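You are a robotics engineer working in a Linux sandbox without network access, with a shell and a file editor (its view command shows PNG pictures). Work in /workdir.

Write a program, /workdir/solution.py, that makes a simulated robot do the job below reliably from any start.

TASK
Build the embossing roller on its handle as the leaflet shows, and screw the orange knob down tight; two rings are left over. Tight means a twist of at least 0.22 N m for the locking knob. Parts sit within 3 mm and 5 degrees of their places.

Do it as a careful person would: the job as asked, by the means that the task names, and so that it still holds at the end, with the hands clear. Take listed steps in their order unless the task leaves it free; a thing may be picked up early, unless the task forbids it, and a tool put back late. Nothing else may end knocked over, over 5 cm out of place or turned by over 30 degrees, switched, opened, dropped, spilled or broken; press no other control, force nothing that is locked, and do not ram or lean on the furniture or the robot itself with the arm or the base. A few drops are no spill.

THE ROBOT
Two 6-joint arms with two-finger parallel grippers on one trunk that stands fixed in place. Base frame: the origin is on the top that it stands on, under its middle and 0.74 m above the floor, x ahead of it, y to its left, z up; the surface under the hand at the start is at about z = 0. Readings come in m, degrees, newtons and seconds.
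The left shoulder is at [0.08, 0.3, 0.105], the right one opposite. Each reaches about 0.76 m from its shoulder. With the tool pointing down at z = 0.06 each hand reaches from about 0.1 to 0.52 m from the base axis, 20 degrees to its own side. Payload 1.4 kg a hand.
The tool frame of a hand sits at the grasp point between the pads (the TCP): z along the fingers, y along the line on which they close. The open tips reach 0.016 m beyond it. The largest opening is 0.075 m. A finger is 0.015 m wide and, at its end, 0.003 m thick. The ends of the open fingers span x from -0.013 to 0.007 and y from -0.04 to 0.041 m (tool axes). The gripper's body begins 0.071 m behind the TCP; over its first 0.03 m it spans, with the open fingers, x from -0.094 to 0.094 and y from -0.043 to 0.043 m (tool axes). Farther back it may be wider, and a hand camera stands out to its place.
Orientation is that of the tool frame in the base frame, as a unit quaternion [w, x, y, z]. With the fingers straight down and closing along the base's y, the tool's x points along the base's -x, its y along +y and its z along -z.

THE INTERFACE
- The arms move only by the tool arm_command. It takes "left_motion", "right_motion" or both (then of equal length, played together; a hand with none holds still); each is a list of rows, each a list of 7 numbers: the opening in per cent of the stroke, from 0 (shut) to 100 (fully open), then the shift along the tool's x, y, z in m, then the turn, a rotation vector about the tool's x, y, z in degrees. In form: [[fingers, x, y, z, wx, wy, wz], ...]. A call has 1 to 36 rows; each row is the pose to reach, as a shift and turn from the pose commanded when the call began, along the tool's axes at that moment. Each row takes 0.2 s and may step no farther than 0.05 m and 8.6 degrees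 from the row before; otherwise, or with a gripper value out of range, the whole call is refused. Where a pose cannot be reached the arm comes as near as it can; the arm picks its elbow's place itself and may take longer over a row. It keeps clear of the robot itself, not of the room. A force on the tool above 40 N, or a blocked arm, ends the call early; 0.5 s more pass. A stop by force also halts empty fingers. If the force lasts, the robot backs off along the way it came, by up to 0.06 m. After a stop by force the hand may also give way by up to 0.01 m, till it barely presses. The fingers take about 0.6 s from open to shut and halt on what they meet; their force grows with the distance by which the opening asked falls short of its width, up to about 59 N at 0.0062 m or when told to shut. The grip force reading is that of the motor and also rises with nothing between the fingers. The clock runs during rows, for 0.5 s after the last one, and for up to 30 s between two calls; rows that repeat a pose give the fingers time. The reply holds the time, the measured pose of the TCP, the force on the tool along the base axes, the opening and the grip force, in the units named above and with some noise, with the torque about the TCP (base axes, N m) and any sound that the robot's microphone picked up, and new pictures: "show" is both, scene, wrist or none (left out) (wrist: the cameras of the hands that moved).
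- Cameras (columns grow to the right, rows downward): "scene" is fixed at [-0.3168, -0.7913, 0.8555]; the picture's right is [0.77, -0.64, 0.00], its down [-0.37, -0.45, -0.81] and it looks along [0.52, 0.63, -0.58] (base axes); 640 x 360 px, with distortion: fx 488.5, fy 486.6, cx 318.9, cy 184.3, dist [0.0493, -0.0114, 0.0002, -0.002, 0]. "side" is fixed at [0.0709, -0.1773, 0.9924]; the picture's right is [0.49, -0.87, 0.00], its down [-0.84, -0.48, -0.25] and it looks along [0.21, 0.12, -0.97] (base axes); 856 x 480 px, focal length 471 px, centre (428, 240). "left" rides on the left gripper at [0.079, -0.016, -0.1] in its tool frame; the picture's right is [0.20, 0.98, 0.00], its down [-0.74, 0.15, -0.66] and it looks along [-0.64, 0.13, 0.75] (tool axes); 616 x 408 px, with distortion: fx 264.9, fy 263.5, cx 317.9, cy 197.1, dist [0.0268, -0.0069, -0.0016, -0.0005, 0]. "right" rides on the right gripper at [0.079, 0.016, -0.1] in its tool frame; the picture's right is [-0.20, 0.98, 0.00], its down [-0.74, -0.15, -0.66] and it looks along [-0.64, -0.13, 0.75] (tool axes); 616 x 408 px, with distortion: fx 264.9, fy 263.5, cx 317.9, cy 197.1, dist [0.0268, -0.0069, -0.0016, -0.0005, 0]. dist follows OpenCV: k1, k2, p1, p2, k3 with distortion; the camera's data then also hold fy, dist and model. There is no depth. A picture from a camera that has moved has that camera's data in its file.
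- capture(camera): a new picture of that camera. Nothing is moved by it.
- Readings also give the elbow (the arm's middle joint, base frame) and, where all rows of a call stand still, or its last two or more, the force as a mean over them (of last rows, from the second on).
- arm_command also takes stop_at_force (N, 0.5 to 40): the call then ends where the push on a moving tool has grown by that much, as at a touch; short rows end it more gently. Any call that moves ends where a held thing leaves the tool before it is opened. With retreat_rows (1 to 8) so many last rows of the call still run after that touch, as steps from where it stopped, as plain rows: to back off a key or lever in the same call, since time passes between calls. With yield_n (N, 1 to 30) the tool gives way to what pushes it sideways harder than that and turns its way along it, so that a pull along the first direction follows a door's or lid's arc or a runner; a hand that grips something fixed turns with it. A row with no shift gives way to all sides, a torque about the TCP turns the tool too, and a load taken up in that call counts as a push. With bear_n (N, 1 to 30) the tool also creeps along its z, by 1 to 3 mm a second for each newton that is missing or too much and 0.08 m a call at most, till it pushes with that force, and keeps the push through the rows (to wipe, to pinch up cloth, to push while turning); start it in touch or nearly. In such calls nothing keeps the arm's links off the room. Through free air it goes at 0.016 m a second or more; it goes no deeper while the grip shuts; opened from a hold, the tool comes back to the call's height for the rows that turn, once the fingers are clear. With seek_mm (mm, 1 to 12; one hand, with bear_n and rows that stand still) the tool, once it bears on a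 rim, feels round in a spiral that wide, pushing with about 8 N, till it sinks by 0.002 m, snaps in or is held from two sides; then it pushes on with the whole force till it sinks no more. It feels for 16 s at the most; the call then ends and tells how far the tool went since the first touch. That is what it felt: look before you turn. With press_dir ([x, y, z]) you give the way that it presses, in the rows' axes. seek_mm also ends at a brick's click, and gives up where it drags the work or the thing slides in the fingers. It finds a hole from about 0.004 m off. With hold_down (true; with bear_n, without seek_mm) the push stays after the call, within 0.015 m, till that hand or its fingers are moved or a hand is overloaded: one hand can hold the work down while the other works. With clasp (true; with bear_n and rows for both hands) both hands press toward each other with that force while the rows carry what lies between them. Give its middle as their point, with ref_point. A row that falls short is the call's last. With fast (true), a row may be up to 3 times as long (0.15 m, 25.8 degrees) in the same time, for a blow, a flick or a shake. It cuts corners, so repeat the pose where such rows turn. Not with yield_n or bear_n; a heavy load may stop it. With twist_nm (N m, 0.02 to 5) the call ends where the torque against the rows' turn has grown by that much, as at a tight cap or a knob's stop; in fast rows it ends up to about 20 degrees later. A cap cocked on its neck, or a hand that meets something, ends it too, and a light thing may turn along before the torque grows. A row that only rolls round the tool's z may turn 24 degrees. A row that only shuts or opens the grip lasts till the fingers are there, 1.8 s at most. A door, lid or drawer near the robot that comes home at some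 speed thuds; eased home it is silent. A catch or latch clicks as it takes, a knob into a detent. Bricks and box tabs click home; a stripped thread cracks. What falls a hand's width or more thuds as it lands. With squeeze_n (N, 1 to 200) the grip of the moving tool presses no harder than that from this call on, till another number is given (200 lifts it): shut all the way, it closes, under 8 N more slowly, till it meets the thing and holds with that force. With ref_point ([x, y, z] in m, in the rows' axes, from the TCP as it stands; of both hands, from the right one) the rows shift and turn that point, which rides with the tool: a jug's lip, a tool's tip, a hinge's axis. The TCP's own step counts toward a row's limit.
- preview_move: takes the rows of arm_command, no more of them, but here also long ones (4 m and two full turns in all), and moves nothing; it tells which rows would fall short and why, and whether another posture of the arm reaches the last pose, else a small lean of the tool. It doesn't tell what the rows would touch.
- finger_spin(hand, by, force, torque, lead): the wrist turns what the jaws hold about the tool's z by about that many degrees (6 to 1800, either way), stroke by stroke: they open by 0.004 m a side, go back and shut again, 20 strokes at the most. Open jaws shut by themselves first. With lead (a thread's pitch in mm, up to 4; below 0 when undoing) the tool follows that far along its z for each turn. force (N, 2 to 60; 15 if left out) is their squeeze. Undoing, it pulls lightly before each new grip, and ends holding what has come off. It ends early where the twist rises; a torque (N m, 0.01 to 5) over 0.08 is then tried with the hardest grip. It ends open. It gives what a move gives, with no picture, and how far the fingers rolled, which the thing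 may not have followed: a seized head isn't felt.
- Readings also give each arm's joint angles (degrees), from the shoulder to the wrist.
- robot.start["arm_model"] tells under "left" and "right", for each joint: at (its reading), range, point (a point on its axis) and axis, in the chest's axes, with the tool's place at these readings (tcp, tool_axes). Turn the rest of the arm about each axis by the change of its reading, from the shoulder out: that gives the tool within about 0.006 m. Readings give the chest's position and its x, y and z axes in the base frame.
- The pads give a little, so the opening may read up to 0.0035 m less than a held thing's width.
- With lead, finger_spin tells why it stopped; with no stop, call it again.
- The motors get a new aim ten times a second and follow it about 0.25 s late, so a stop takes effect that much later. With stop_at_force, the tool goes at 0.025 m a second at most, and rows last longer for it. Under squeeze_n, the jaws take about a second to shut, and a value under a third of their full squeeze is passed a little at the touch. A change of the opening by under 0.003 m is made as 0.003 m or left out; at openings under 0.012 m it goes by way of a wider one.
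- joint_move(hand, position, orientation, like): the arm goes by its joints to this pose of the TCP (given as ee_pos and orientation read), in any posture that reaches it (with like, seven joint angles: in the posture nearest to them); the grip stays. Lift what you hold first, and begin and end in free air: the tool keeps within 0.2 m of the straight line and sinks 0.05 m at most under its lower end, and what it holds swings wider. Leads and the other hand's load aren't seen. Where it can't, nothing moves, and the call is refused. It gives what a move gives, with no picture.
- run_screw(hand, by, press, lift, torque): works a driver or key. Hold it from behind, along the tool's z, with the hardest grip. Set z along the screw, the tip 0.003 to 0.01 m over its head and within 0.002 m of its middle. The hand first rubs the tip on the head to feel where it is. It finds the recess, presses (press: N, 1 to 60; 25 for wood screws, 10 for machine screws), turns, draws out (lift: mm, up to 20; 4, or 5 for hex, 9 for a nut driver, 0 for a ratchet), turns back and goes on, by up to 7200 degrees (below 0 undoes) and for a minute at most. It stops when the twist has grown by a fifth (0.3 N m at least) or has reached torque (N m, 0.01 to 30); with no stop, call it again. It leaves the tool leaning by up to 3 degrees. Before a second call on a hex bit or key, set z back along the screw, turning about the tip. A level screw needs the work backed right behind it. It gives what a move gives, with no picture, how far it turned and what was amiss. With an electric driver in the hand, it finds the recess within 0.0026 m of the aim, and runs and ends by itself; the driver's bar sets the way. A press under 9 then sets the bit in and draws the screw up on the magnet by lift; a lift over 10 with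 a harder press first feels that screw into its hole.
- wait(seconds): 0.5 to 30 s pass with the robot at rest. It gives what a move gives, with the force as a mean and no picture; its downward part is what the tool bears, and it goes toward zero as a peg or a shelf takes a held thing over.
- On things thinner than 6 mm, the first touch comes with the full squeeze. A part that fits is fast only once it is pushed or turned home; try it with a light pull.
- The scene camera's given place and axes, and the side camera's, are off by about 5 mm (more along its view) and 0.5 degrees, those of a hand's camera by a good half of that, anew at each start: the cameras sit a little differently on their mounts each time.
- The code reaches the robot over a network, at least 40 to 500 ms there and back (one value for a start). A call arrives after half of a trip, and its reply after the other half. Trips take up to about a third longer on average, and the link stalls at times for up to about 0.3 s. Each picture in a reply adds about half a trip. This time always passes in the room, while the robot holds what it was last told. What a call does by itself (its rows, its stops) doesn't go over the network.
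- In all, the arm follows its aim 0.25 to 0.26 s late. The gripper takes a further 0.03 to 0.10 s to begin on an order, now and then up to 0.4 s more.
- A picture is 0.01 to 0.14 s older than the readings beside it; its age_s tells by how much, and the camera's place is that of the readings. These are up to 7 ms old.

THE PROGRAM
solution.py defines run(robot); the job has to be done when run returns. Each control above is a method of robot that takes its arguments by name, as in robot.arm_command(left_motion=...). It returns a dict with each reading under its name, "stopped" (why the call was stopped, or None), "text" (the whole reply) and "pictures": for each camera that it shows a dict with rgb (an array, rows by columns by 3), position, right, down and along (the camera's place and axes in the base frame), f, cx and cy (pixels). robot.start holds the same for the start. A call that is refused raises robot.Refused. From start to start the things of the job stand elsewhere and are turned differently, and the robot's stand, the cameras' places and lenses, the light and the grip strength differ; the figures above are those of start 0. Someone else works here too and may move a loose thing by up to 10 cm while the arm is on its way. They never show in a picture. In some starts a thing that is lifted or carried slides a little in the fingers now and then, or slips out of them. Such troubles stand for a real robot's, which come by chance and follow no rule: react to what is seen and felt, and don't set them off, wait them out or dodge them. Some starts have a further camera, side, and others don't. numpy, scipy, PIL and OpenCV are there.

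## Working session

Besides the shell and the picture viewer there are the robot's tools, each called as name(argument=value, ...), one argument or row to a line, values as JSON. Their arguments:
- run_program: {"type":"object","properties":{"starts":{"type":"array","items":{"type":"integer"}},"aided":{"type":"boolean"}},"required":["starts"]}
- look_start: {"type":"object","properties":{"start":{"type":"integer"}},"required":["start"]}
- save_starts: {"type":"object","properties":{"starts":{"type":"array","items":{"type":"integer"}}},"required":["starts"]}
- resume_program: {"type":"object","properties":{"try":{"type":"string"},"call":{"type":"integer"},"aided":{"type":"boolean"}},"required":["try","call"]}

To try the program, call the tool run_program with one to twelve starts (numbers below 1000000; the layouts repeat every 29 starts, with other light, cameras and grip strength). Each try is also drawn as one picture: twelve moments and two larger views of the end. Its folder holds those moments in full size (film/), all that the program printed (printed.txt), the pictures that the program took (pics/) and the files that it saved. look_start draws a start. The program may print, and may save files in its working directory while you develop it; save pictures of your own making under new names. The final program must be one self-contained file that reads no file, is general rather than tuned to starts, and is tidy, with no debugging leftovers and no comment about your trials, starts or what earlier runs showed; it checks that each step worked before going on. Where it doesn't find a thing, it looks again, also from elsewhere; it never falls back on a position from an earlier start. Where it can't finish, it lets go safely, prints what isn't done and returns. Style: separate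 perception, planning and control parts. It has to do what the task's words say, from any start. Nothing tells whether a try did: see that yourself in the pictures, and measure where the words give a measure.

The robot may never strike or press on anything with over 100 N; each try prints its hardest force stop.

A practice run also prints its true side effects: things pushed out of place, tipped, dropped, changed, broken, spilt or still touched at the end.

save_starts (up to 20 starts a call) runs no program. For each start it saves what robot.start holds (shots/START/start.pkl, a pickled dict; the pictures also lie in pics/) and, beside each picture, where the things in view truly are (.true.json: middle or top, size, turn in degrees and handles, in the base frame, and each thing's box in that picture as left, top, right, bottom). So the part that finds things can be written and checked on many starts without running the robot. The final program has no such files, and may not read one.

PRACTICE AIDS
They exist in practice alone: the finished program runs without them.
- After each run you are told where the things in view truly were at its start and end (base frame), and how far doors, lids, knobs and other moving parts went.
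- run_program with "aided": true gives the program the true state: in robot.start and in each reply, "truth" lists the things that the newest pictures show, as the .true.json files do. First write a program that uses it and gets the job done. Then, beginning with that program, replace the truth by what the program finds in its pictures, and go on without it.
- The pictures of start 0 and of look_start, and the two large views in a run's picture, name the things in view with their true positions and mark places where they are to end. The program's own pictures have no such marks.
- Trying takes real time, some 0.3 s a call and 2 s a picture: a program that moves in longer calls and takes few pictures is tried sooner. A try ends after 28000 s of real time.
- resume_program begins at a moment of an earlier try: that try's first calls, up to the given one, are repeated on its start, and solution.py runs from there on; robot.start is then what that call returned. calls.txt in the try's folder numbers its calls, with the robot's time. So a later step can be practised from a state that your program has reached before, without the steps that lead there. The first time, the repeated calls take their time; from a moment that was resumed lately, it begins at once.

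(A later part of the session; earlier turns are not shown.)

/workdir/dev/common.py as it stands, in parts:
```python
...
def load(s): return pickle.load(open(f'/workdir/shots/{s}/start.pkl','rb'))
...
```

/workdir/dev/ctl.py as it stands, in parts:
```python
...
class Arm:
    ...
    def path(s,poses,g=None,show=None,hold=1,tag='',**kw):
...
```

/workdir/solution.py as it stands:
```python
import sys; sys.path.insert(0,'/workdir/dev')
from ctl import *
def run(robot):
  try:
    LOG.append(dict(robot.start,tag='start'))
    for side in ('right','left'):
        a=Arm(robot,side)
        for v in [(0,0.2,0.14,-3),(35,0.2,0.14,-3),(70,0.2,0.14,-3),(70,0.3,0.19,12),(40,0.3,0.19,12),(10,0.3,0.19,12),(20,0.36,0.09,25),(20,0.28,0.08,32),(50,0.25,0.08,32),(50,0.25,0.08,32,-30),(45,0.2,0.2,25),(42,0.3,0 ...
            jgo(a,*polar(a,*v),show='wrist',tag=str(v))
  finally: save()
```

View /workdir/dev/m.png

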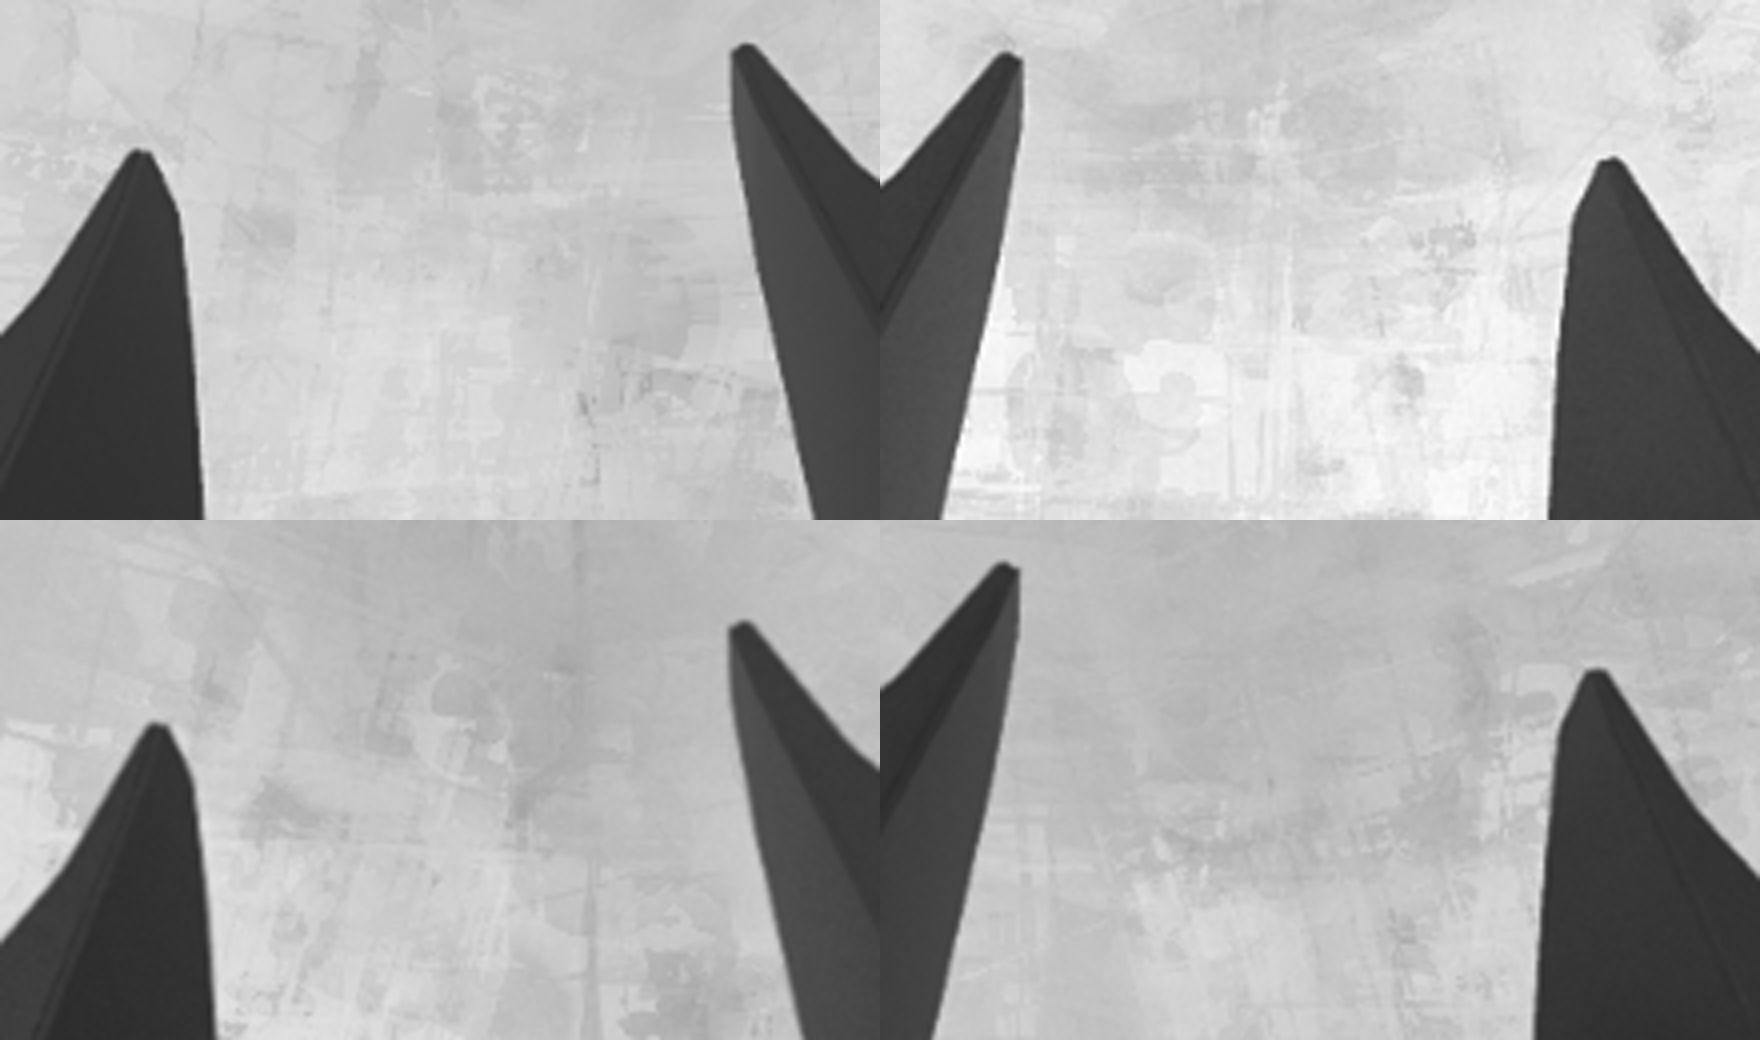

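```bash
mkdir -p /workdir/src; cd /workdir/src; cat > 00_head.py <<'E'
"""Build the embossing roller on its handle and screw the locking knob tight.

The arms reach over the rod only with the hand pitched outward, so every part is
taken from the table at that pitch, and the knob is turned in strokes about the rod.
Lengths are in metres and angles in degrees, unless a name says otherwise.
"""
import colorsys
import heapq
from dataclasses import dataclass

import cv2
import numpy as np
from scipy.optimize import least_squares
from scipy.spatial.transform import Rotation

# ======================================================================== the kit


@dataclass(frozen=True)
class Kind:
    height: float
    radius: float       # over the teeth
    face: float         # radius of the flat top
    hue: float | None   # None for white


KINDS = {
    "zigzag": Kind(0.010, 0.0225, 0.020, None),
    "spacer": Kind(0.009, 0.016, 0.016, 90),
    "stitch": Kind(0.009, 0.0225, 0.020, 53),
    "pearl": Kind(0.012, 0.0225, 0.020, 350),
    "fluted": Kind(0.020, 0.0225, 0.020, 175),
    "rope": Kind(0.012, 0.0225, 0.020, 280),
    "knob": Kind(0.024, 0.018, 0.016, 22),
}
LEAFLET_ORDER = ("zigzag", "spacer", "stitch", "pearl", "fluted",
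                 "pearl", "stitch", "spacer", "zigzag")
BORE_RADIUS = 0.0053
ROD_RADIUS = 0.005
ROD_TOP = 0.201
COLLAR_TOP = 0.085
SIDES = ("right", "left")
UP = np.array([0.0, 0.0, 1.0])


class Unfinished(Exception):
    """A step could not be done."""


E
cat > 10_geometry.py <<'E'
# ======================================================================= geometry

JOINTS = [0, 1, 3, 4, 5, 6]     # the readings' third joint is a dummy
STROKE = 0.075
FINGERTIP = np.array([0.007, 0.0, 0.016])   # the fingers' lowest corner when pitched


def unit(v):
    return v / np.linalg.norm(v, axis=-1, keepdims=True)


def turn(vector):
    return Rotation.from_rotvec(vector, degrees=True).as_matrix()


def turn_vector(matrix):
    return Rotation.from_matrix(matrix).as_rotvec(degrees=True)


def tilt_onto(a, b):
    """The shortest rotation vector that takes direction a onto direction b."""
    axis = np.cross(a, b)
    return axis * np.degrees(np.arctan2(np.linalg.norm(axis), a @ b)) / max(np.linalg.norm(axis), 1e-9)


def hand_axes(heading, pitch):
    """Tool axes: fingers leaning `pitch` from straight down toward `heading`, closing level."""
    return turn([0, 0, heading]) @ turn([0, -pitch, 0]) @ np.diag([-1.0, 1.0, -1.0])


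class Chain:
    """Kinematics of one arm."""

    def __init__(self, start, side):
        model = start["arm_model"][side]
        chest, axes = np.array(start["chest position"]), np.array(start["chest axes"]).T
        self.home = np.array(model["at"])[JOINTS]
        self.limits = np.array(model["range"])[JOINTS]
        self.points = np.array(model["point"])[JOINTS] @ axes.T + chest
        self.axes = unit(np.array(model["axis"])[JOINTS] @ axes.T)
        self.tcp = axes @ model["tcp"] + chest
        self.tool = Rotation.from_matrix(axes @ np.array(model["tool_axes"]).T).as_matrix()
        self.base = self.points[0, :2]
        self.cross = np.array([np.cross(np.eye(3), axis) for axis in self.axes])

    def frames(self, q):
        """TCP, tool axes, joint points and joint axes, for one or many postures."""
        angle = np.radians(q - self.home)[..., None, None]
        steps = np.eye(3) + np.sin(angle) * self.cross + (1 - np.cos(angle)) * (self.cross @ self.cross)
        axes = np.broadcast_to(np.eye(3), steps.shape[:-3] + (3, 3))
        shift = np.zeros(steps.shape[:-3] + (3,))
        points, directions = [], []
        for i in range(6):
            points.append(axes @ self.points[i] + shift)
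            directions.append(axes @ self.axes[i])
            axes = axes @ steps[..., i, :, :]
            shift = points[-1] - axes @ self.points[i]
        return axes @ self.tcp + shift, axes @ self.tool, np.stack(points, -2), np.stack(directions, -2)

    def pose(self, q):
        return self.frames(q)[:2]

    def heading(self, point):
        return np.degrees(np.arctan2(point[1] - self.base[1], point[0] - self.base[0]))

    def solve(self, position, axes, seed=None):
        """The posture for a tool pose, regardless of joint limits; None if there is none."""
        q = self.home.copy() if seed is None else np.array(seed, float)
        if seed is None:
            q[0] += self.heading(position) * self.axes[0, 2]
        for _ in range(40):
            at, tool, points, directions = self.frames(q)
            error = np.r_[position - at, 0.2 * np.radians(turn_vector(axes @ tool.T))]
            if np.linalg.norm(error) < 2e-5:
                return q
            jacobian = np.vstack([np.cross(directions, at - points).T, 0.2 * directions.T])
            step = np.degrees(np.linalg.solve(jacobian.T @ jacobian + 1e-5 * np.eye(6), jacobian.T @ error))
            q = q + step * min(1.0, 25 / max(np.abs(step).max(), 1e-9))
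        return None

    def slack(self, q):
        """How far the posture is from the nearest joint limit."""
        return np.minimum(q - self.limits[:, 0], self.limits[:, 1] - q).min(-1)


class Body:
    """One arm as it truly is: the chain with its joint offsets and its camera mount."""

    def __init__(self, start, side):
        self.side = side
        self.chain = Chain(start, side)
        self.offsets = np.zeros(6)
        picture = start["pictures"][side]
        position, axes = self.chain.pose(self.chain.home)
        camera = Rotation.from_matrix(np.array([picture[k] for k in ("right", "down", "along")]).T)
        self.given_mount = axes.T @ (picture["position"] - position), axes.T @ camera.as_matrix()
        self.mount = self.given_mount

    def correct(self, values):
        self.offsets = values[:6]
        self.mount = self.given_mount[0] + values[6:9], turn(values[9:12]) @ self.given_mount[1]

    def pose(self, q):
        return self.chain.pose(q + self.offsets)

    def camera(self, q):
        position, axes = self.pose(q)
        return position + axes @ self.mount[0], axes @ self.mount[1]

    def solve(self, position, axes, seed=None, slack=1.5):
        """The joint readings that put the hand at a true pose; None if out of reach."""
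        q = self.chain.solve(position, axes, None if seed is None else seed + self.offsets)
        if q is None or self.chain.slack(q - self.offsets) < slack:
            return None
        return q - self.offsets

    def polar(self, heading, radius, height, pitch, swing=0.0, slack=1.5):
        """A posture given about the arm's own base; headings count toward the other arm."""
        sign = -np.sign(self.chain.base[1])
        angle = np.radians(heading * sign)
        position = np.r_[self.chain.base + radius * np.array([np.cos(angle), np.sin(angle)]), height]
        return self.solve(position, hand_axes((heading + swing) * sign, pitch), slack=slack)


E
cat > 20_perception.py <<'E'
# ===================================================================== perception


class View:
    """A hand camera's picture; its place follows from the arm's present calibration."""

    def __init__(self, picture, body, q):
        self.image = np.asarray(picture["rgb"], np.float32)
        self.matrix = np.array([[picture["f"], 0, picture["cx"]],
                                [0, picture.get("fy", picture["f"]), picture["cy"]], [0, 0, 1.0]])
        self.distortion = np.array(picture.get("dist", np.zeros(5)), float)
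        self.body, self.q = body, q
        self.place()

    def place(self):
        self.position, self.axes = self.body.camera(self.q)

    def pixels(self, local):
        """Pixels of points given in the camera's frame."""
        depth = np.maximum(local[..., 2], 1e-4)
        x, y = local[..., 0] / depth, local[..., 1] / depth
        k1, k2, p1, p2, k3 = self.distortion
        r2 = np.minimum(x * x + y * y, 3.0)
        gain = 1 + r2 * (k1 + r2 * (k2 + r2 * k3))
        u = x * gain + 2 * p1 * x * y + p2 * (r2 + 2 * x * x)
        v = y * gain + 2 * p2 * x * y + p1 * (r2 + 2 * y * y)
        return np.stack([u, v], -1) * self.matrix.diagonal()[:2] + self.matrix[:2, 2]

    def project(self, points):
        return self.pixels((points - self.position) @ self.axes)

    def rays(self, pixels):
        pixels = np.asarray(pixels, float)
        flat = cv2.undistortPoints(pixels.reshape(-1, 1, 2), self.matrix, self.distortion)[:, 0]
        return (unit(np.c_[flat, np.ones(len(flat))]) @ self.axes.T).reshape(pixels.shape[:-1] + (3,))

    def at_height(self, pixels, height):
        rays = self.rays(pixels)
        return self.position + rays * ((height - self.position[2]) / rays[..., 2])[..., None]

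    def sample(self, pixels, image=None):
        image = self.image if image is None else image
        grid = np.asarray(pixels, np.float32).reshape(-1, pixels.shape[-2], 2)
        values = cv2.remap(image, grid, None, cv2.INTER_LINEAR, borderMode=cv2.BORDER_REPLICATE)
        return values.reshape(pixels.shape[:-1] + image.shape[2:])

    def shows(self, pixels, margin=0):
        size = np.array(self.image.shape[1::-1]) - 1
        return ((pixels >= margin) & (pixels <= size - margin)).all(-1)


@dataclass
class Sighting:
    kind: str
    view: View
    pixel: np.ndarray   # the middle of the part's top

    @property
    def point(self):
        return self.view.at_height(self.pixel, KINDS[self.kind].height)

    @property
    def steepness(self):
        return -self.view.rays(self.pixel)[2]


CELL = 0.0015
TABLE_GRID = np.stack(np.meshgrid(np.arange(-0.03, 0.58, CELL), np.arange(-0.55, 0.5, CELL),
                                  [0.01], indexing="ij"), -1)[:, :, 0]


def band_kernel(inner, outer):
    n = int(outer / CELL) + 1
    radius = np.hypot(*np.mgrid[-n:n + 1, -n:n + 1]) * CELL
    kernel = ((radius >= inner) & (radius <= outer)).astype(np.float32)
    return kernel / kernel.sum()


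def peaks(score, threshold):
    return zip(*np.nonzero((score > threshold) & (score == cv2.dilate(score, np.ones((21, 21))))))


def kind_of(colour):
    hue, saturation, _ = colorsys.rgb_to_hsv(*np.maximum(colour, 1.0))
    if saturation < 0.2:
        return "zigzag"
    gaps = {name: abs((kind.hue - 360 * hue + 180) % 360 - 180)
            for name, kind in KINDS.items() if kind.hue is not None and name != "knob"}
    return min(gaps, key=gaps.get)


def bore_middle(view, point):
    """The pixel in the middle of the dark bore that lies near a point."""
    y, x = np.mgrid[-20:21, -20:21] * 0.0005
    radius = np.hypot(x, y)
    for _ in range(2):
        grid = point + np.stack([x, y, 0 * x], -1)
        patch = view.sample(view.project(grid))
        face = np.median(patch[(radius > 0.0085) & (radius < 0.01)], 0)
        darkness = face.max() - patch[..., face.argmax()]
        darkness /= max(np.percentile(darkness[radius < 0.005], 40), 1.0)
        weight = np.clip((darkness - 0.3) / 0.4, 0, 1) * (radius < 0.0085) + 1e-9
        point = np.average(grid.reshape(-1, 3), 0, weight.ravel())
    return view.project(point)


def orangeness(image):
    hue, saturation, value = cv2.split(cv2.cvtColor(image, cv2.COLOR_RGB2HSV))
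    return ((hue > 8) & (hue < 36) & (saturation > 0.5) & (value > 60)).astype(np.float32)


def find_parts(view):
    """Rings (a dark bore in an even face) and the knob (an orange disc) on the table."""
    pixels = view.project(TABLE_GRID)
    rays = TABLE_GRID - view.position
    usable = view.shows(pixels) & (rays[..., 2] < -0.3 * np.linalg.norm(rays, axis=-1))
    top = view.sample(pixels)
    level = np.log(top + 12)
    face_band = band_kernel(0.008, 0.0125)
    usable = cv2.filter2D(usable.astype(np.float32), -1, face_band) > 0.999
    face = cv2.filter2D(level, -1, face_band)
    spread = np.sqrt(np.maximum((cv2.filter2D(level * level, -1, face_band) - face * face).mean(-1), 0))
    depth = (face - cv2.filter2D(level, -1, band_kernel(0, 0.003))).max(-1)
    score = depth / (spread + 0.04) * (usable & (face.max(-1) > np.log(80)))
    found = [Sighting(kind_of(np.exp(face[cell]) - 12), view, bore_middle(view, TABLE_GRID[cell]))
             for cell in peaks(score, 8.0)]

    orange = orangeness(top)
    score = cv2.filter2D(orange, -1, band_kernel(0, 0.019)) - cv2.filter2D(orange, -1, band_kernel(0.032, 0.04))
    for cell in peaks(score * usable, 0.7):
        near = orange * (np.linalg.norm(TABLE_GRID - TABLE_GRID[cell], axis=-1) < 0.05)
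        middle = np.average(TABLE_GRID.reshape(-1, 3), 0, near.ravel())
        middle = view.at_height(view.project(middle), KINDS["knob"].height / 2)
        found.append(Sighting("knob", view, view.project(np.r_[middle[:2], KINDS["knob"].height])))
    return found


def find_fingertips(views):
    """Pixels of the open fingers' tips: the dark shape that stays put in all pictures."""
    view = views[0]
    value = np.percentile([v.image.max(-1) for v in views], 70, axis=0).astype(np.float32)
    origin, axes = view.body.given_mount
    tips = []
    for sign in (-1, 1):
        u, v = view.pixels((FINGERTIP + [0, sign * 0.039, 0] - origin) @ axes).astype(int)
        window = cv2.resize(value[v - 32:v + 48, u - 32:u + 32], None, fx=4, fy=4, interpolation=cv2.INTER_CUBIC)
        dark = window < (np.percentile(window, 5) + np.median(window[:60])) / 2
        labels = cv2.connectedComponents(dark.astype(np.uint8))[1]
        rows, columns = np.nonzero(labels == np.bincount(labels[-1][dark[-1]]).argmax())
        tip = np.array([columns[rows < rows.min() + 8].mean(), rows.min()])
        tips.append((tip + 0.5) / 4 - 0.5 + [u - 32, v - 32])
    return np.array(tips)


def gather(sightings, reach):
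    """Group the sightings that show the same part, the steepest views first."""
    groups = []
    for sighting in sorted(sightings, key=lambda s: -s.steepness):
        point = sighting.point
        near = [(np.linalg.norm(point - middle), i) for i, (middle, group) in enumerate(groups)
                if group[0].kind == sighting.kind and all(s.view is not sighting.view for s in group)]
        if near and min(near)[0] < reach / sighting.steepness:
            groups[min(near)[1]][1].append(sighting)
        else:
            groups.append((point, [sighting]))
    return [group for _, group in groups]


def calibrate(bodies, views, tips):
    """Fit both arms' joint offsets and camera mounts so that all views agree on the rings."""
    spreads = np.array([1.0, 1.5, 1.5, 2.5, 2.5, 3.5] + [0.003] * 3 + [0.3] * 3)
    tip_points = FINGERTIP + [[0, -0.039, 0], [0, 0.039, 0]]
    sightings = [s for view in views for s in find_parts(view) if s.kind != "knob"]
    values = np.zeros((2, 12))

    def apply(flat):
        for body, row in zip(bodies, flat[:24].reshape(2, 12)):
            body.correct(row * spreads)

    for reach, scale in ((0.045, 8.0), (0.015, 3.0), (0.008, 1.5)):
        groups = [group for group in gather(sightings, reach) if len(group) > 1]
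        if len(groups) < 4:
            raise Unfinished("too few rings in sight to take the arms' measure")
        heights = [KINDS[group[0].kind].height for group in groups]
        seen = [[(i, s) for i, group in enumerate(groups) for s in group if s.view.body is body] for body in bodies]
        data = [(np.array([i for i, _ in pairs], int), np.array([s.view.q for _, s in pairs]).reshape(-1, 6),
                 np.array([s.pixel for _, s in pairs]).reshape(-1, 2)) for pairs in seen]
        lenses = [next(view for view in views if view.body is body) for body in bodies]

        def misfit(flat):
            apply(flat)
            marks = np.c_[flat[24:].reshape(-1, 2) / 1000, heights]
            terms = [flat[:24]]
            for body, lens, (index, postures, pixels) in zip(bodies, lenses, data):
                position, axes = body.camera(postures)
                error = lens.pixels(np.einsum("ni,nij->nj", marks[index] - position, axes)) - pixels
                terms.append((error / (1 + (error ** 2).sum(1, keepdims=True) / scale ** 2) ** 0.25).ravel() / 1.5)
                terms.append((lens.pixels((tip_points - body.mount[0]) @ body.mount[1]) - tips[body.side]).ravel() / 0.2)
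            return np.concatenate(terms)

        guess = np.r_[values.ravel(), 1000 * np.concatenate([group[0].point[:2] for group in groups])]
        fit = least_squares(misfit, guess, max_nfev=25)
        values = fit.x[:24].reshape(2, 12)
        apply(fit.x)
        for view in views:
            view.place()
        note("calibrate", len(groups), "groups", sum(map(len, groups)), "of", len(sightings), "rms", np.sqrt(np.mean(fit.fun ** 2)))  #dev


def rod_evidence(view, feet):
    """How much the picture looks like a grey upright rod standing at each foot (x, y)."""
    across = unit(np.cross(UP, np.c_[feet - view.position[:2], np.zeros(len(feet))]))
    offsets = np.array([-0.008, -0.003, 0.003, 0.008])
    total = np.zeros(len(feet))
    for height in np.linspace(COLLAR_TOP + 0.015, ROD_TOP - 0.008, 10):
        pixels = view.project(np.c_[feet, np.full(len(feet), height)][:, None] + across[:, None] * offsets[:, None])
        colour = view.sample(pixels)
        value = np.log(colour.max(-1) + 5)
        contrast = np.minimum(value[:, 0] - value[:, 1], value[:, 3] - value[:, 2])
        inner = colour[:, 1:3].mean(1)
        grey = (np.ptp(inner, axis=1) < 0.3 * inner.max(1)) & (inner.max(1) > 70)
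        total += np.clip(contrast / 0.15, 0, 1) * (grey & view.shows(pixels).all(1))
    return total / 10


def find_rod(views):
    """The rod's foot (x, y), where the most views agree on it."""
    middle, reach, step = np.array([0.35, 0.0]), np.array([0.18, 0.28]), 0.004
    for _ in range(2):
        axes = [np.arange(m - r, m + r, step) for m, r in zip(middle, reach)]
        feet = np.stack(np.meshgrid(*axes), -1).reshape(-1, 2)
        votes = sum(rod_evidence(view, feet) ** 2 for view in views)
        weight = np.maximum(votes - 0.85 * votes.max(), 0) + 1e-12
        middle = feet[votes.argmax()] if step > 0.001 else np.average(feet, 0, weight)
        reach, step = np.array([0.01, 0.01]), 0.0005
    note("rod", middle, votes.max())  #dev
    return middle if votes.max() > 1.2 else None


E
cd ..; cat > dev/build.py <<'E'
import sys,glob,re
src=''.join(open(f).read() for f in sorted(glob.glob('/workdir/src/*.py')))
final=''.join(l for l in src.splitlines(True) if not l.rstrip().endswith('#dev')).rstrip()+'\n'
hook='''
def note(*a): pass
'''
open('/workdir/dev/sol.py','w').write(src+hook)
open('/workdir/dev/final.py','w').write(final)
if len(sys.argv)>1:
    if sys.argv[1]=='final': open('/workdir/solution.py','w').write(final)
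    else: open('/workdir/solution.py','w').write(src+hook+open('/workdir/dev/harness.py').read()+open(sys.argv[1]).read())
E
python3 dev/build.py; cat > dev/t5.py <<'E'
import sys,time,pickle; sys.path.insert(0,'/workdir/dev')
import sol; from sol import *
np.set_printoptions(linewidth=220,suppress=True,precision=4)
sol.note=print
for s in [0,1,3,8]:
    L=pickle.load(open(f'runs/007_start{s}/log.pkl','rb'))
    T=list({(t['name'],tuple(t['centre'])):t for r in L for t in r['truth']}.values())
    B={sd:Body(L[0],sd) for sd in SIDES}
    V=[View(r['pictures'][r['side']],B[r['side']],np.array(r[r['side']+'_joint angles'])[JOINTS]) for i,r in enumerate(L[1:]) if i%15 in (0,1,2,3,4,5,10,11)]
    t0=time.time()
    tips={sd:find_fingertips([v for v in V if v.body.side==sd]) for sd in SIDES}
    calibrate(list(B.values()),V,tips); t1=time.time()
    for b in B.values(): print(b.offsets.round(2),((b.mount[0]-b.given_mount[0])*1e3).round(1),tips[b.side].ravel())
    find_rod(V); t2=time.time()
    G=gather([x for v in V for x in find_parts(v)],0.012); out=[]
    for g in G:
        p=g[0].point; t=min((t for t in T if g[0].kind in t['name']),key=lambda t:np.linalg.norm(t['centre']-p))
        out.append(f"{g[0].kind[:3]}{len(g)} {((p-t['centre'])[:2]*1e3).round(0)}")
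    print(*out,t1-t0,t2-t1)
E
python3 dev/t5.py
```

```text
calibrate 11 groups 90 of 90 rms 0.9024795014469258
calibrate 11 groups 90 of 90 rms 0.7575219517690183
calibrate 11 groups 88 of 90 rms 0.5923031563820587
[ 0.22  1.05 -1.91 -0.7  -1.44 -0.28] [-1.  -1.3  0.5] [244.4185 166.875  396.1392 140.625 ]
[-0.8   0.82 -0.98 -0.28 -2.02 -1.46] [-0.7  0.3  0.8] [241.2658 142.625  392.3732 168.875 ]
rod [ 0.39  -0.007] 6.274487591305865
sti8 [5. 3.] pea4 [7. 1.] zig9 [0. 1.] zig7 [4. 4.] spa10 [4. 1.] sti10 [2. 2.] pea7 [-2.  1.] rop6 [3. 5.] kno6 [5. 0.] rop6 [-1.  3.] spa12 [2. 4.] flu11 [-1.  4.] kno1 [-5.  7.] kno6 [273. -91.] kno3 [272. -91.] kno2 [ 66. 479.] 3.1454145908355713 1.3864858150482178
calibrate 11 groups 95 of 95 rms 0.7406854390793148
calibrate 11 groups 95 of 95 rms 0.6874515835188039
calibrate 11 groups 95 of 95 rms 0.5981965390466198
[ 1.03  0.44 -0.66  0.68 -2.21  0.28] [-0.9 -2.9 -1. ] [247.4828 165.875  398.0923 139.125 ]
[-1.12  0.87 -0.78  4.69  1.07  4.55] [ 3.3 -0.4  1.2] [244.0533 150.125  392.3278 176.375 ]
rod [ 0.3761 -0.0019] 3.864634023785958
zig7 [-16.   2.] zig12 [-6.  6.] spa10 [-16.   4.] sti11 [-5.  9.] pea8 [-9.  5.] kno4 [-1. 10.] sti8 [-10.   4.] pea5 [-20.   6.] rop7 [-8. 11.] rop6 [-18.   8.] flu8 [-14.   8.] kno5 [-2.  9.] spa12 [-12.  10.] kno4 [206. 182.] kno3 [206. 182.] kno2 [208. 152.] 2.7500522136688232 1.4572620391845703
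calibrate 12 groups 89 of 90 rms 0.8296916389500539
calibrate 11 groups 90 of 90 rms 0.7382740449023868
calibrate 11 groups 89 of 90 rms 0.6148940745222822
[ 1.01 -0.36 -0.81  3.09  4.14 -2.27] [ 5.8 -0.9  1.4] [248.8269 180.625  395.4071 154.875 ]
[ 0.92  0.28 -1.38  1.78 -0.69 -5.1 ] [-0.2  1.4 -2.5] [240.48   140.125  388.7064 166.875 ]
rod [ 0.382  -0.0153] 4.392190491115033
zig7 [-3.  0.] sti9 [-10.  -8.] pea9 [-8. -6.] kno3 [-10.  -3.] spa8 [-6. -4.] pea8 [-3. -3.] zig8 [-7. -5.] sti10 [-3. -5.] rop6 [ -8. -10.] rop5 [-2. -4.] flu9 [-3. -6.] spa15 [-5. -9.] kno4 [ 478. -108.] kno1 [ 478. -108.] kno2 [ 479. -145.] 2.9464449882507324 1.4285914897918701
calibrate 11 groups 90 of 90 rms 0.5117499512556329
calibrate 11 groups 90 of 90 rms 0.48663925147801335
calibrate 11 groups 90 of 90 rms 0.43788206955675674
[ 0.36  0.09 -0.96  2.49  1.26 -1.95] [-1.6 -0.1  3.4] [239.7783 170.625  393.9096 143.125 ]
[ 0.53  0.53 -1.28  2.36  1.   -0.11] [-1.2  0.   2.5] [242.417  144.875  394.7668 171.375 ]
rod [ 0.3815 -0.0118] 5.990589854008177
sti9 [-8. -3.] zig6 [-9.  1.] pea7 [-6. -0.] kno5 [-6. -5.] sti10 [-6. -0.] zig9 [-7. -2.] pea8 [-9. -2.] spa10 [-8.  1.] rop4 [-7. -3.] rop5 [-7. -1.] spa8 [-8. -3.] flu14 [-8. -3.] kno4 [-6. -9.] kno1 [-6. -9.] 2.757662057876587 1.4133572578430176
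```

```bash
cd /workdir && ls -la . src dev runs && cat src/00_head.py src/10_geometry.py
```

```text
.:
total 36
drwxr-xr-x  8 agent agent 4096 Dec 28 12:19 .
drwxr-xr-x 22 root  root  4096 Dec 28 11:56 ..
drwxr-xr-x  3 agent agent 4096 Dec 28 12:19 dev
drwxr-xr-x  2 agent agent 4096 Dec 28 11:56 pics
drwxr-xr-x 11 agent agent 4096 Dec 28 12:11 runs
drwxr-xr-x 42 agent agent 4096 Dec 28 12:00 shots
-rw-r--r--  1 agent agent  548 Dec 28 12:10 solution.py
drwxr-xr-x  2 agent agent 4096 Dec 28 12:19 src
drwxr-xr-x  3 agent agent 4096 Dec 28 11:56 start0

dev:
total 448732
drwxr-xr-x 3 agent agent      4096 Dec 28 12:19 .
drwxr-xr-x 8 agent agent      4096 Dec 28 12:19 ..
drwxr-xr-x 2 agent agent      4096 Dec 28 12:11 __pycache__
-rw-r--r-- 1 agent agent   1604738 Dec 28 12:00 a.png
-rw-r--r-- 1 agent agent       536 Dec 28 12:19 build.py
-rw-r--r-- 1 agent agent 453073216 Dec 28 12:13 calib_obs.pkl
-rw-r--r-- 1 agent agent       763 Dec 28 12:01 common.py
-rw-r--r-- 1 agent agent      3069 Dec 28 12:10 ctl.py
-rw-r--r-- 1 agent agent     17880 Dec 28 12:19 final.py
-rw-r--r-- 1 agent agent      1670 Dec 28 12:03 kin.py
-rw-r--r-- 1 agent agent   1093903 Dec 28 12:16 m.png
-rw-r--r-- 1 agent agent   3617024 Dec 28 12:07 m2.png
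-rw-r--r-- 1 agent agent       624 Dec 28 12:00 mont.py
-rw-r--r-- 1 agent agent      2897 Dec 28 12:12 per.py
-rw-r--r-- 1 agent agent     18084 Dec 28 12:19 sol.py
-rw-r--r-- 1 agent agent       899 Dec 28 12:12 t1.py
-rw-r--r-- 1 agent agent      2102 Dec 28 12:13 t2.py
-rw-r--r-- 1 agent agent      1913 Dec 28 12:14 t3.py
-rw-r--r-- 1 agent agent      1988 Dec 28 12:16 t4.py
-rw-r--r-- 1 agent agent      1140 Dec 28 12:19 t5.py

runs:
total 44
drwxr-xr-x 11 agent agent 4096 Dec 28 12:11 .
drwxr-xr-x  8 agent agent 4096 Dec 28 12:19 ..
drwxr-xr-x  3 agent agent 4096 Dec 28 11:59 002_start1
drwxr-xr-x  4 agent agent 4096 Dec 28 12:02 004_start0
drwxr-xr-x  4 agent agent 4096 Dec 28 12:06 005_start0
drwxr-xr-x  4 agent agent 4096 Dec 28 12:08 006_start0
drwxr-xr-x  4 agent agent 4096 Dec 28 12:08 006_start1
drwxr-xr-x  4 agent agent 4096 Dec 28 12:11 007_start0
drwxr-xr-x  4 agent agent 4096 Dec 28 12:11 007_start1
drwxr-xr-x  4 agent agent 4096 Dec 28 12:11 007_start3
drwxr-xr-x  4 agent agent 4096 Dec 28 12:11 007_start8

src:
total 32
drwxr-xr-x 2 agent agent  4096 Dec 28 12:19 .
drwxr-xr-x 8 agent agent  4096 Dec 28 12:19 ..
-rw-r--r-- 1 agent agent  1432 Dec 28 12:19 00_head.py
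-rw-r--r-- 1 agent agent  5393 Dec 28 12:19 10_geometry.py
-rw-r--r-- 1 agent agent 11239 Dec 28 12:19 20_perception.py
"""Build the embossing roller on its handle and screw the locking knob tight.

The arms reach over the rod only with the hand pitched outward, so every part is
taken from the table at that pitch, and the knob is turned in strokes about the rod.
Lengths are in metres and angles in degrees, unless a name says otherwise.
"""
import colorsys
import heapq
from dataclasses import dataclass

import cv2
import numpy as np
from scipy.optimize import least_squares
from scipy.spatial.transform import Rotation

# ======================================================================== the kit


@dataclass(frozen=True)
class Kind:
    height: float
    radius: float       # over the teeth
    face: float         # radius of the flat top
    hue: float | None   # None for white


KINDS = {
    "zigzag": Kind(0.010, 0.0225, 0.020, None),
    "spacer": Kind(0.009, 0.016, 0.016, 90),
    "stitch": Kind(0.009, 0.0225, 0.020, 53),
    "pearl": Kind(0.012, 0.0225, 0.020, 350),
    "fluted": Kind(0.020, 0.0225, 0.020, 175),
    "rope": Kind(0.012, 0.0225, 0.020, 280),
    "knob": Kind(0.024, 0.018, 0.016, 22),
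}
LEAFLET_ORDER = ("zigzag", "spacer", "stitch", "pearl", "fluted",
                 "pearl", "stitch", "spacer", "zigzag")
BORE_RADIUS = 0.0053
ROD_RADIUS = 0.005
ROD_TOP = 0.201
COLLAR_TOP = 0.085
SIDES = ("right", "left")
UP = np.array([0.0, 0.0, 1.0])


class Unfinished(Exception):
    """A step could not be done."""


# ======================================================================= geometry

JOINTS = [0, 1, 3, 4, 5, 6]     # the readings' third joint is a dummy
STROKE = 0.075
FINGERTIP = np.array([0.007, 0.0, 0.016])   # the fingers' lowest corner when pitched


def unit(v):
    return v / np.linalg.norm(v, axis=-1, keepdims=True)


def turn(vector):
    return Rotation.from_rotvec(vector, degrees=True).as_matrix()


def turn_vector(matrix):
    return Rotation.from_matrix(matrix).as_rotvec(degrees=True)


def tilt_onto(a, b):
    """The shortest rotation vector that takes direction a onto direction b."""
    axis = np.cross(a, b)
    return axis * np.degrees(np.arctan2(np.linalg.norm(axis), a @ b)) / max(np.linalg.norm(axis), 1e-9)


def hand_axes(heading, pitch):
    """Tool axes: fingers leaning `pitch` from straight down toward `heading`, closing level."""
    return turn([0, 0, heading]) @ turn([0, -pitch, 0]) @ np.diag([-1.0, 1.0, -1.0])


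class Chain:
    """Kinematics of one arm."""

    def __init__(self, start, side):
        model = start["arm_model"][side]
        chest, axes = np.array(start["chest position"]), np.array(start["chest axes"]).T
        self.home = np.array(model["at"])[JOINTS]
        self.limits = np.array(model["range"])[JOINTS]
        self.points = np.array(model["point"])[JOINTS] @ axes.T + chest
        self.axes = unit(np.array(model["axis"])[JOINTS] @ axes.T)
        self.tcp = axes @ model["tcp"] + chest
        self.tool = Rotation.from_matrix(axes @ np.array(model["tool_axes"]).T).as_matrix()
        self.base = self.points[0, :2]
        self.cross = np.array([np.cross(np.eye(3), axis) for axis in self.axes])

    def frames(self, q):
        """TCP, tool axes, joint points and joint axes, for one or many postures."""
        angle = np.radians(q - self.home)[..., None, None]
        steps = np.eye(3) + np.sin(angle) * self.cross + (1 - np.cos(angle)) * (self.cross @ self.cross)
        axes = np.broadcast_to(np.eye(3), steps.shape[:-3] + (3, 3))
        shift = np.zeros(steps.shape[:-3] + (3,))
        points, directions = [], []
        for i in range(6):
            points.append(axes @ self.points[i] + shift)
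            directions.append(axes @ self.axes[i])
            axes = axes @ steps[..., i, :, :]
            shift = points[-1] - axes @ self.points[i]
        return axes @ self.tcp + shift, axes @ self.tool, np.stack(points, -2), np.stack(directions, -2)

    def pose(self, q):
        return self.frames(q)[:2]

    def heading(self, point):
        return np.degrees(np.arctan2(point[1] - self.base[1], point[0] - self.base[0]))

    def solve(self, position, axes, seed=None):
        """The posture for a tool pose, regardless of joint limits; None if there is none."""
        q = self.home.copy() if seed is None else np.array(seed, float)
        if seed is None:
            q[0] += self.heading(position) * self.axes[0, 2]
        for _ in range(40):
            at, tool, points, directions = self.frames(q)
            error = np.r_[position - at, 0.2 * np.radians(turn_vector(axes @ tool.T))]
            if np.linalg.norm(error) < 2e-5:
                return q
            jacobian = np.vstack([np.cross(directions, at - points).T, 0.2 * directions.T])
            step = np.degrees(np.linalg.solve(jacobian.T @ jacobian + 1e-5 * np.eye(6), jacobian.T @ error))
            q = q + step * min(1.0, 25 / max(np.abs(step).max(), 1e-9))
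        return None

    def slack(self, q):
        """How far the posture is from the nearest joint limit."""
        return np.minimum(q - self.limits[:, 0], self.limits[:, 1] - q).min(-1)


class Body:
    """One arm as it truly is: the chain with its joint offsets and its camera mount."""

    def __init__(self, start, side):
        self.side = side
        self.chain = Chain(start, side)
        self.offsets = np.zeros(6)
        picture = start["pictures"][side]
        position, axes = self.chain.pose(self.chain.home)
        camera = Rotation.from_matrix(np.array([picture[k] for k in ("right", "down", "along")]).T)
        self.given_mount = axes.T @ (picture["position"] - position), axes.T @ camera.as_matrix()
        self.mount = self.given_mount

    def correct(self, values):
        self.offsets = values[:6]
        self.mount = self.given_mount[0] + values[6:9], turn(values[9:12]) @ self.given_mount[1]

    def pose(self, q):
        return self.chain.pose(q + self.offsets)

    def camera(self, q):
        position, axes = self.pose(q)
        return position + axes @ self.mount[0], axes @ self.mount[1]

    def solve(self, position, axes, seed=None, slack=1.5):
        """The joint readings that put the hand at a true pose; None if out of reach."""
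        q = self.chain.solve(position, axes, None if seed is None else seed + self.offsets)
        if q is None or self.chain.slack(q - self.offsets) < slack:
            return None
        return q - self.offsets

    def polar(self, heading, radius, height, pitch, swing=0.0, slack=1.5):
        """A posture given about the arm's own base; headings count toward the other arm."""
        sign = -np.sign(self.chain.base[1])
        angle = np.radians(heading * sign)
        position = np.r_[self.chain.base + radius * np.array([np.cos(angle), np.sin(angle)]), height]
        return self.solve(position, hand_axes((heading + swing) * sign, pitch), slack=slack)
```

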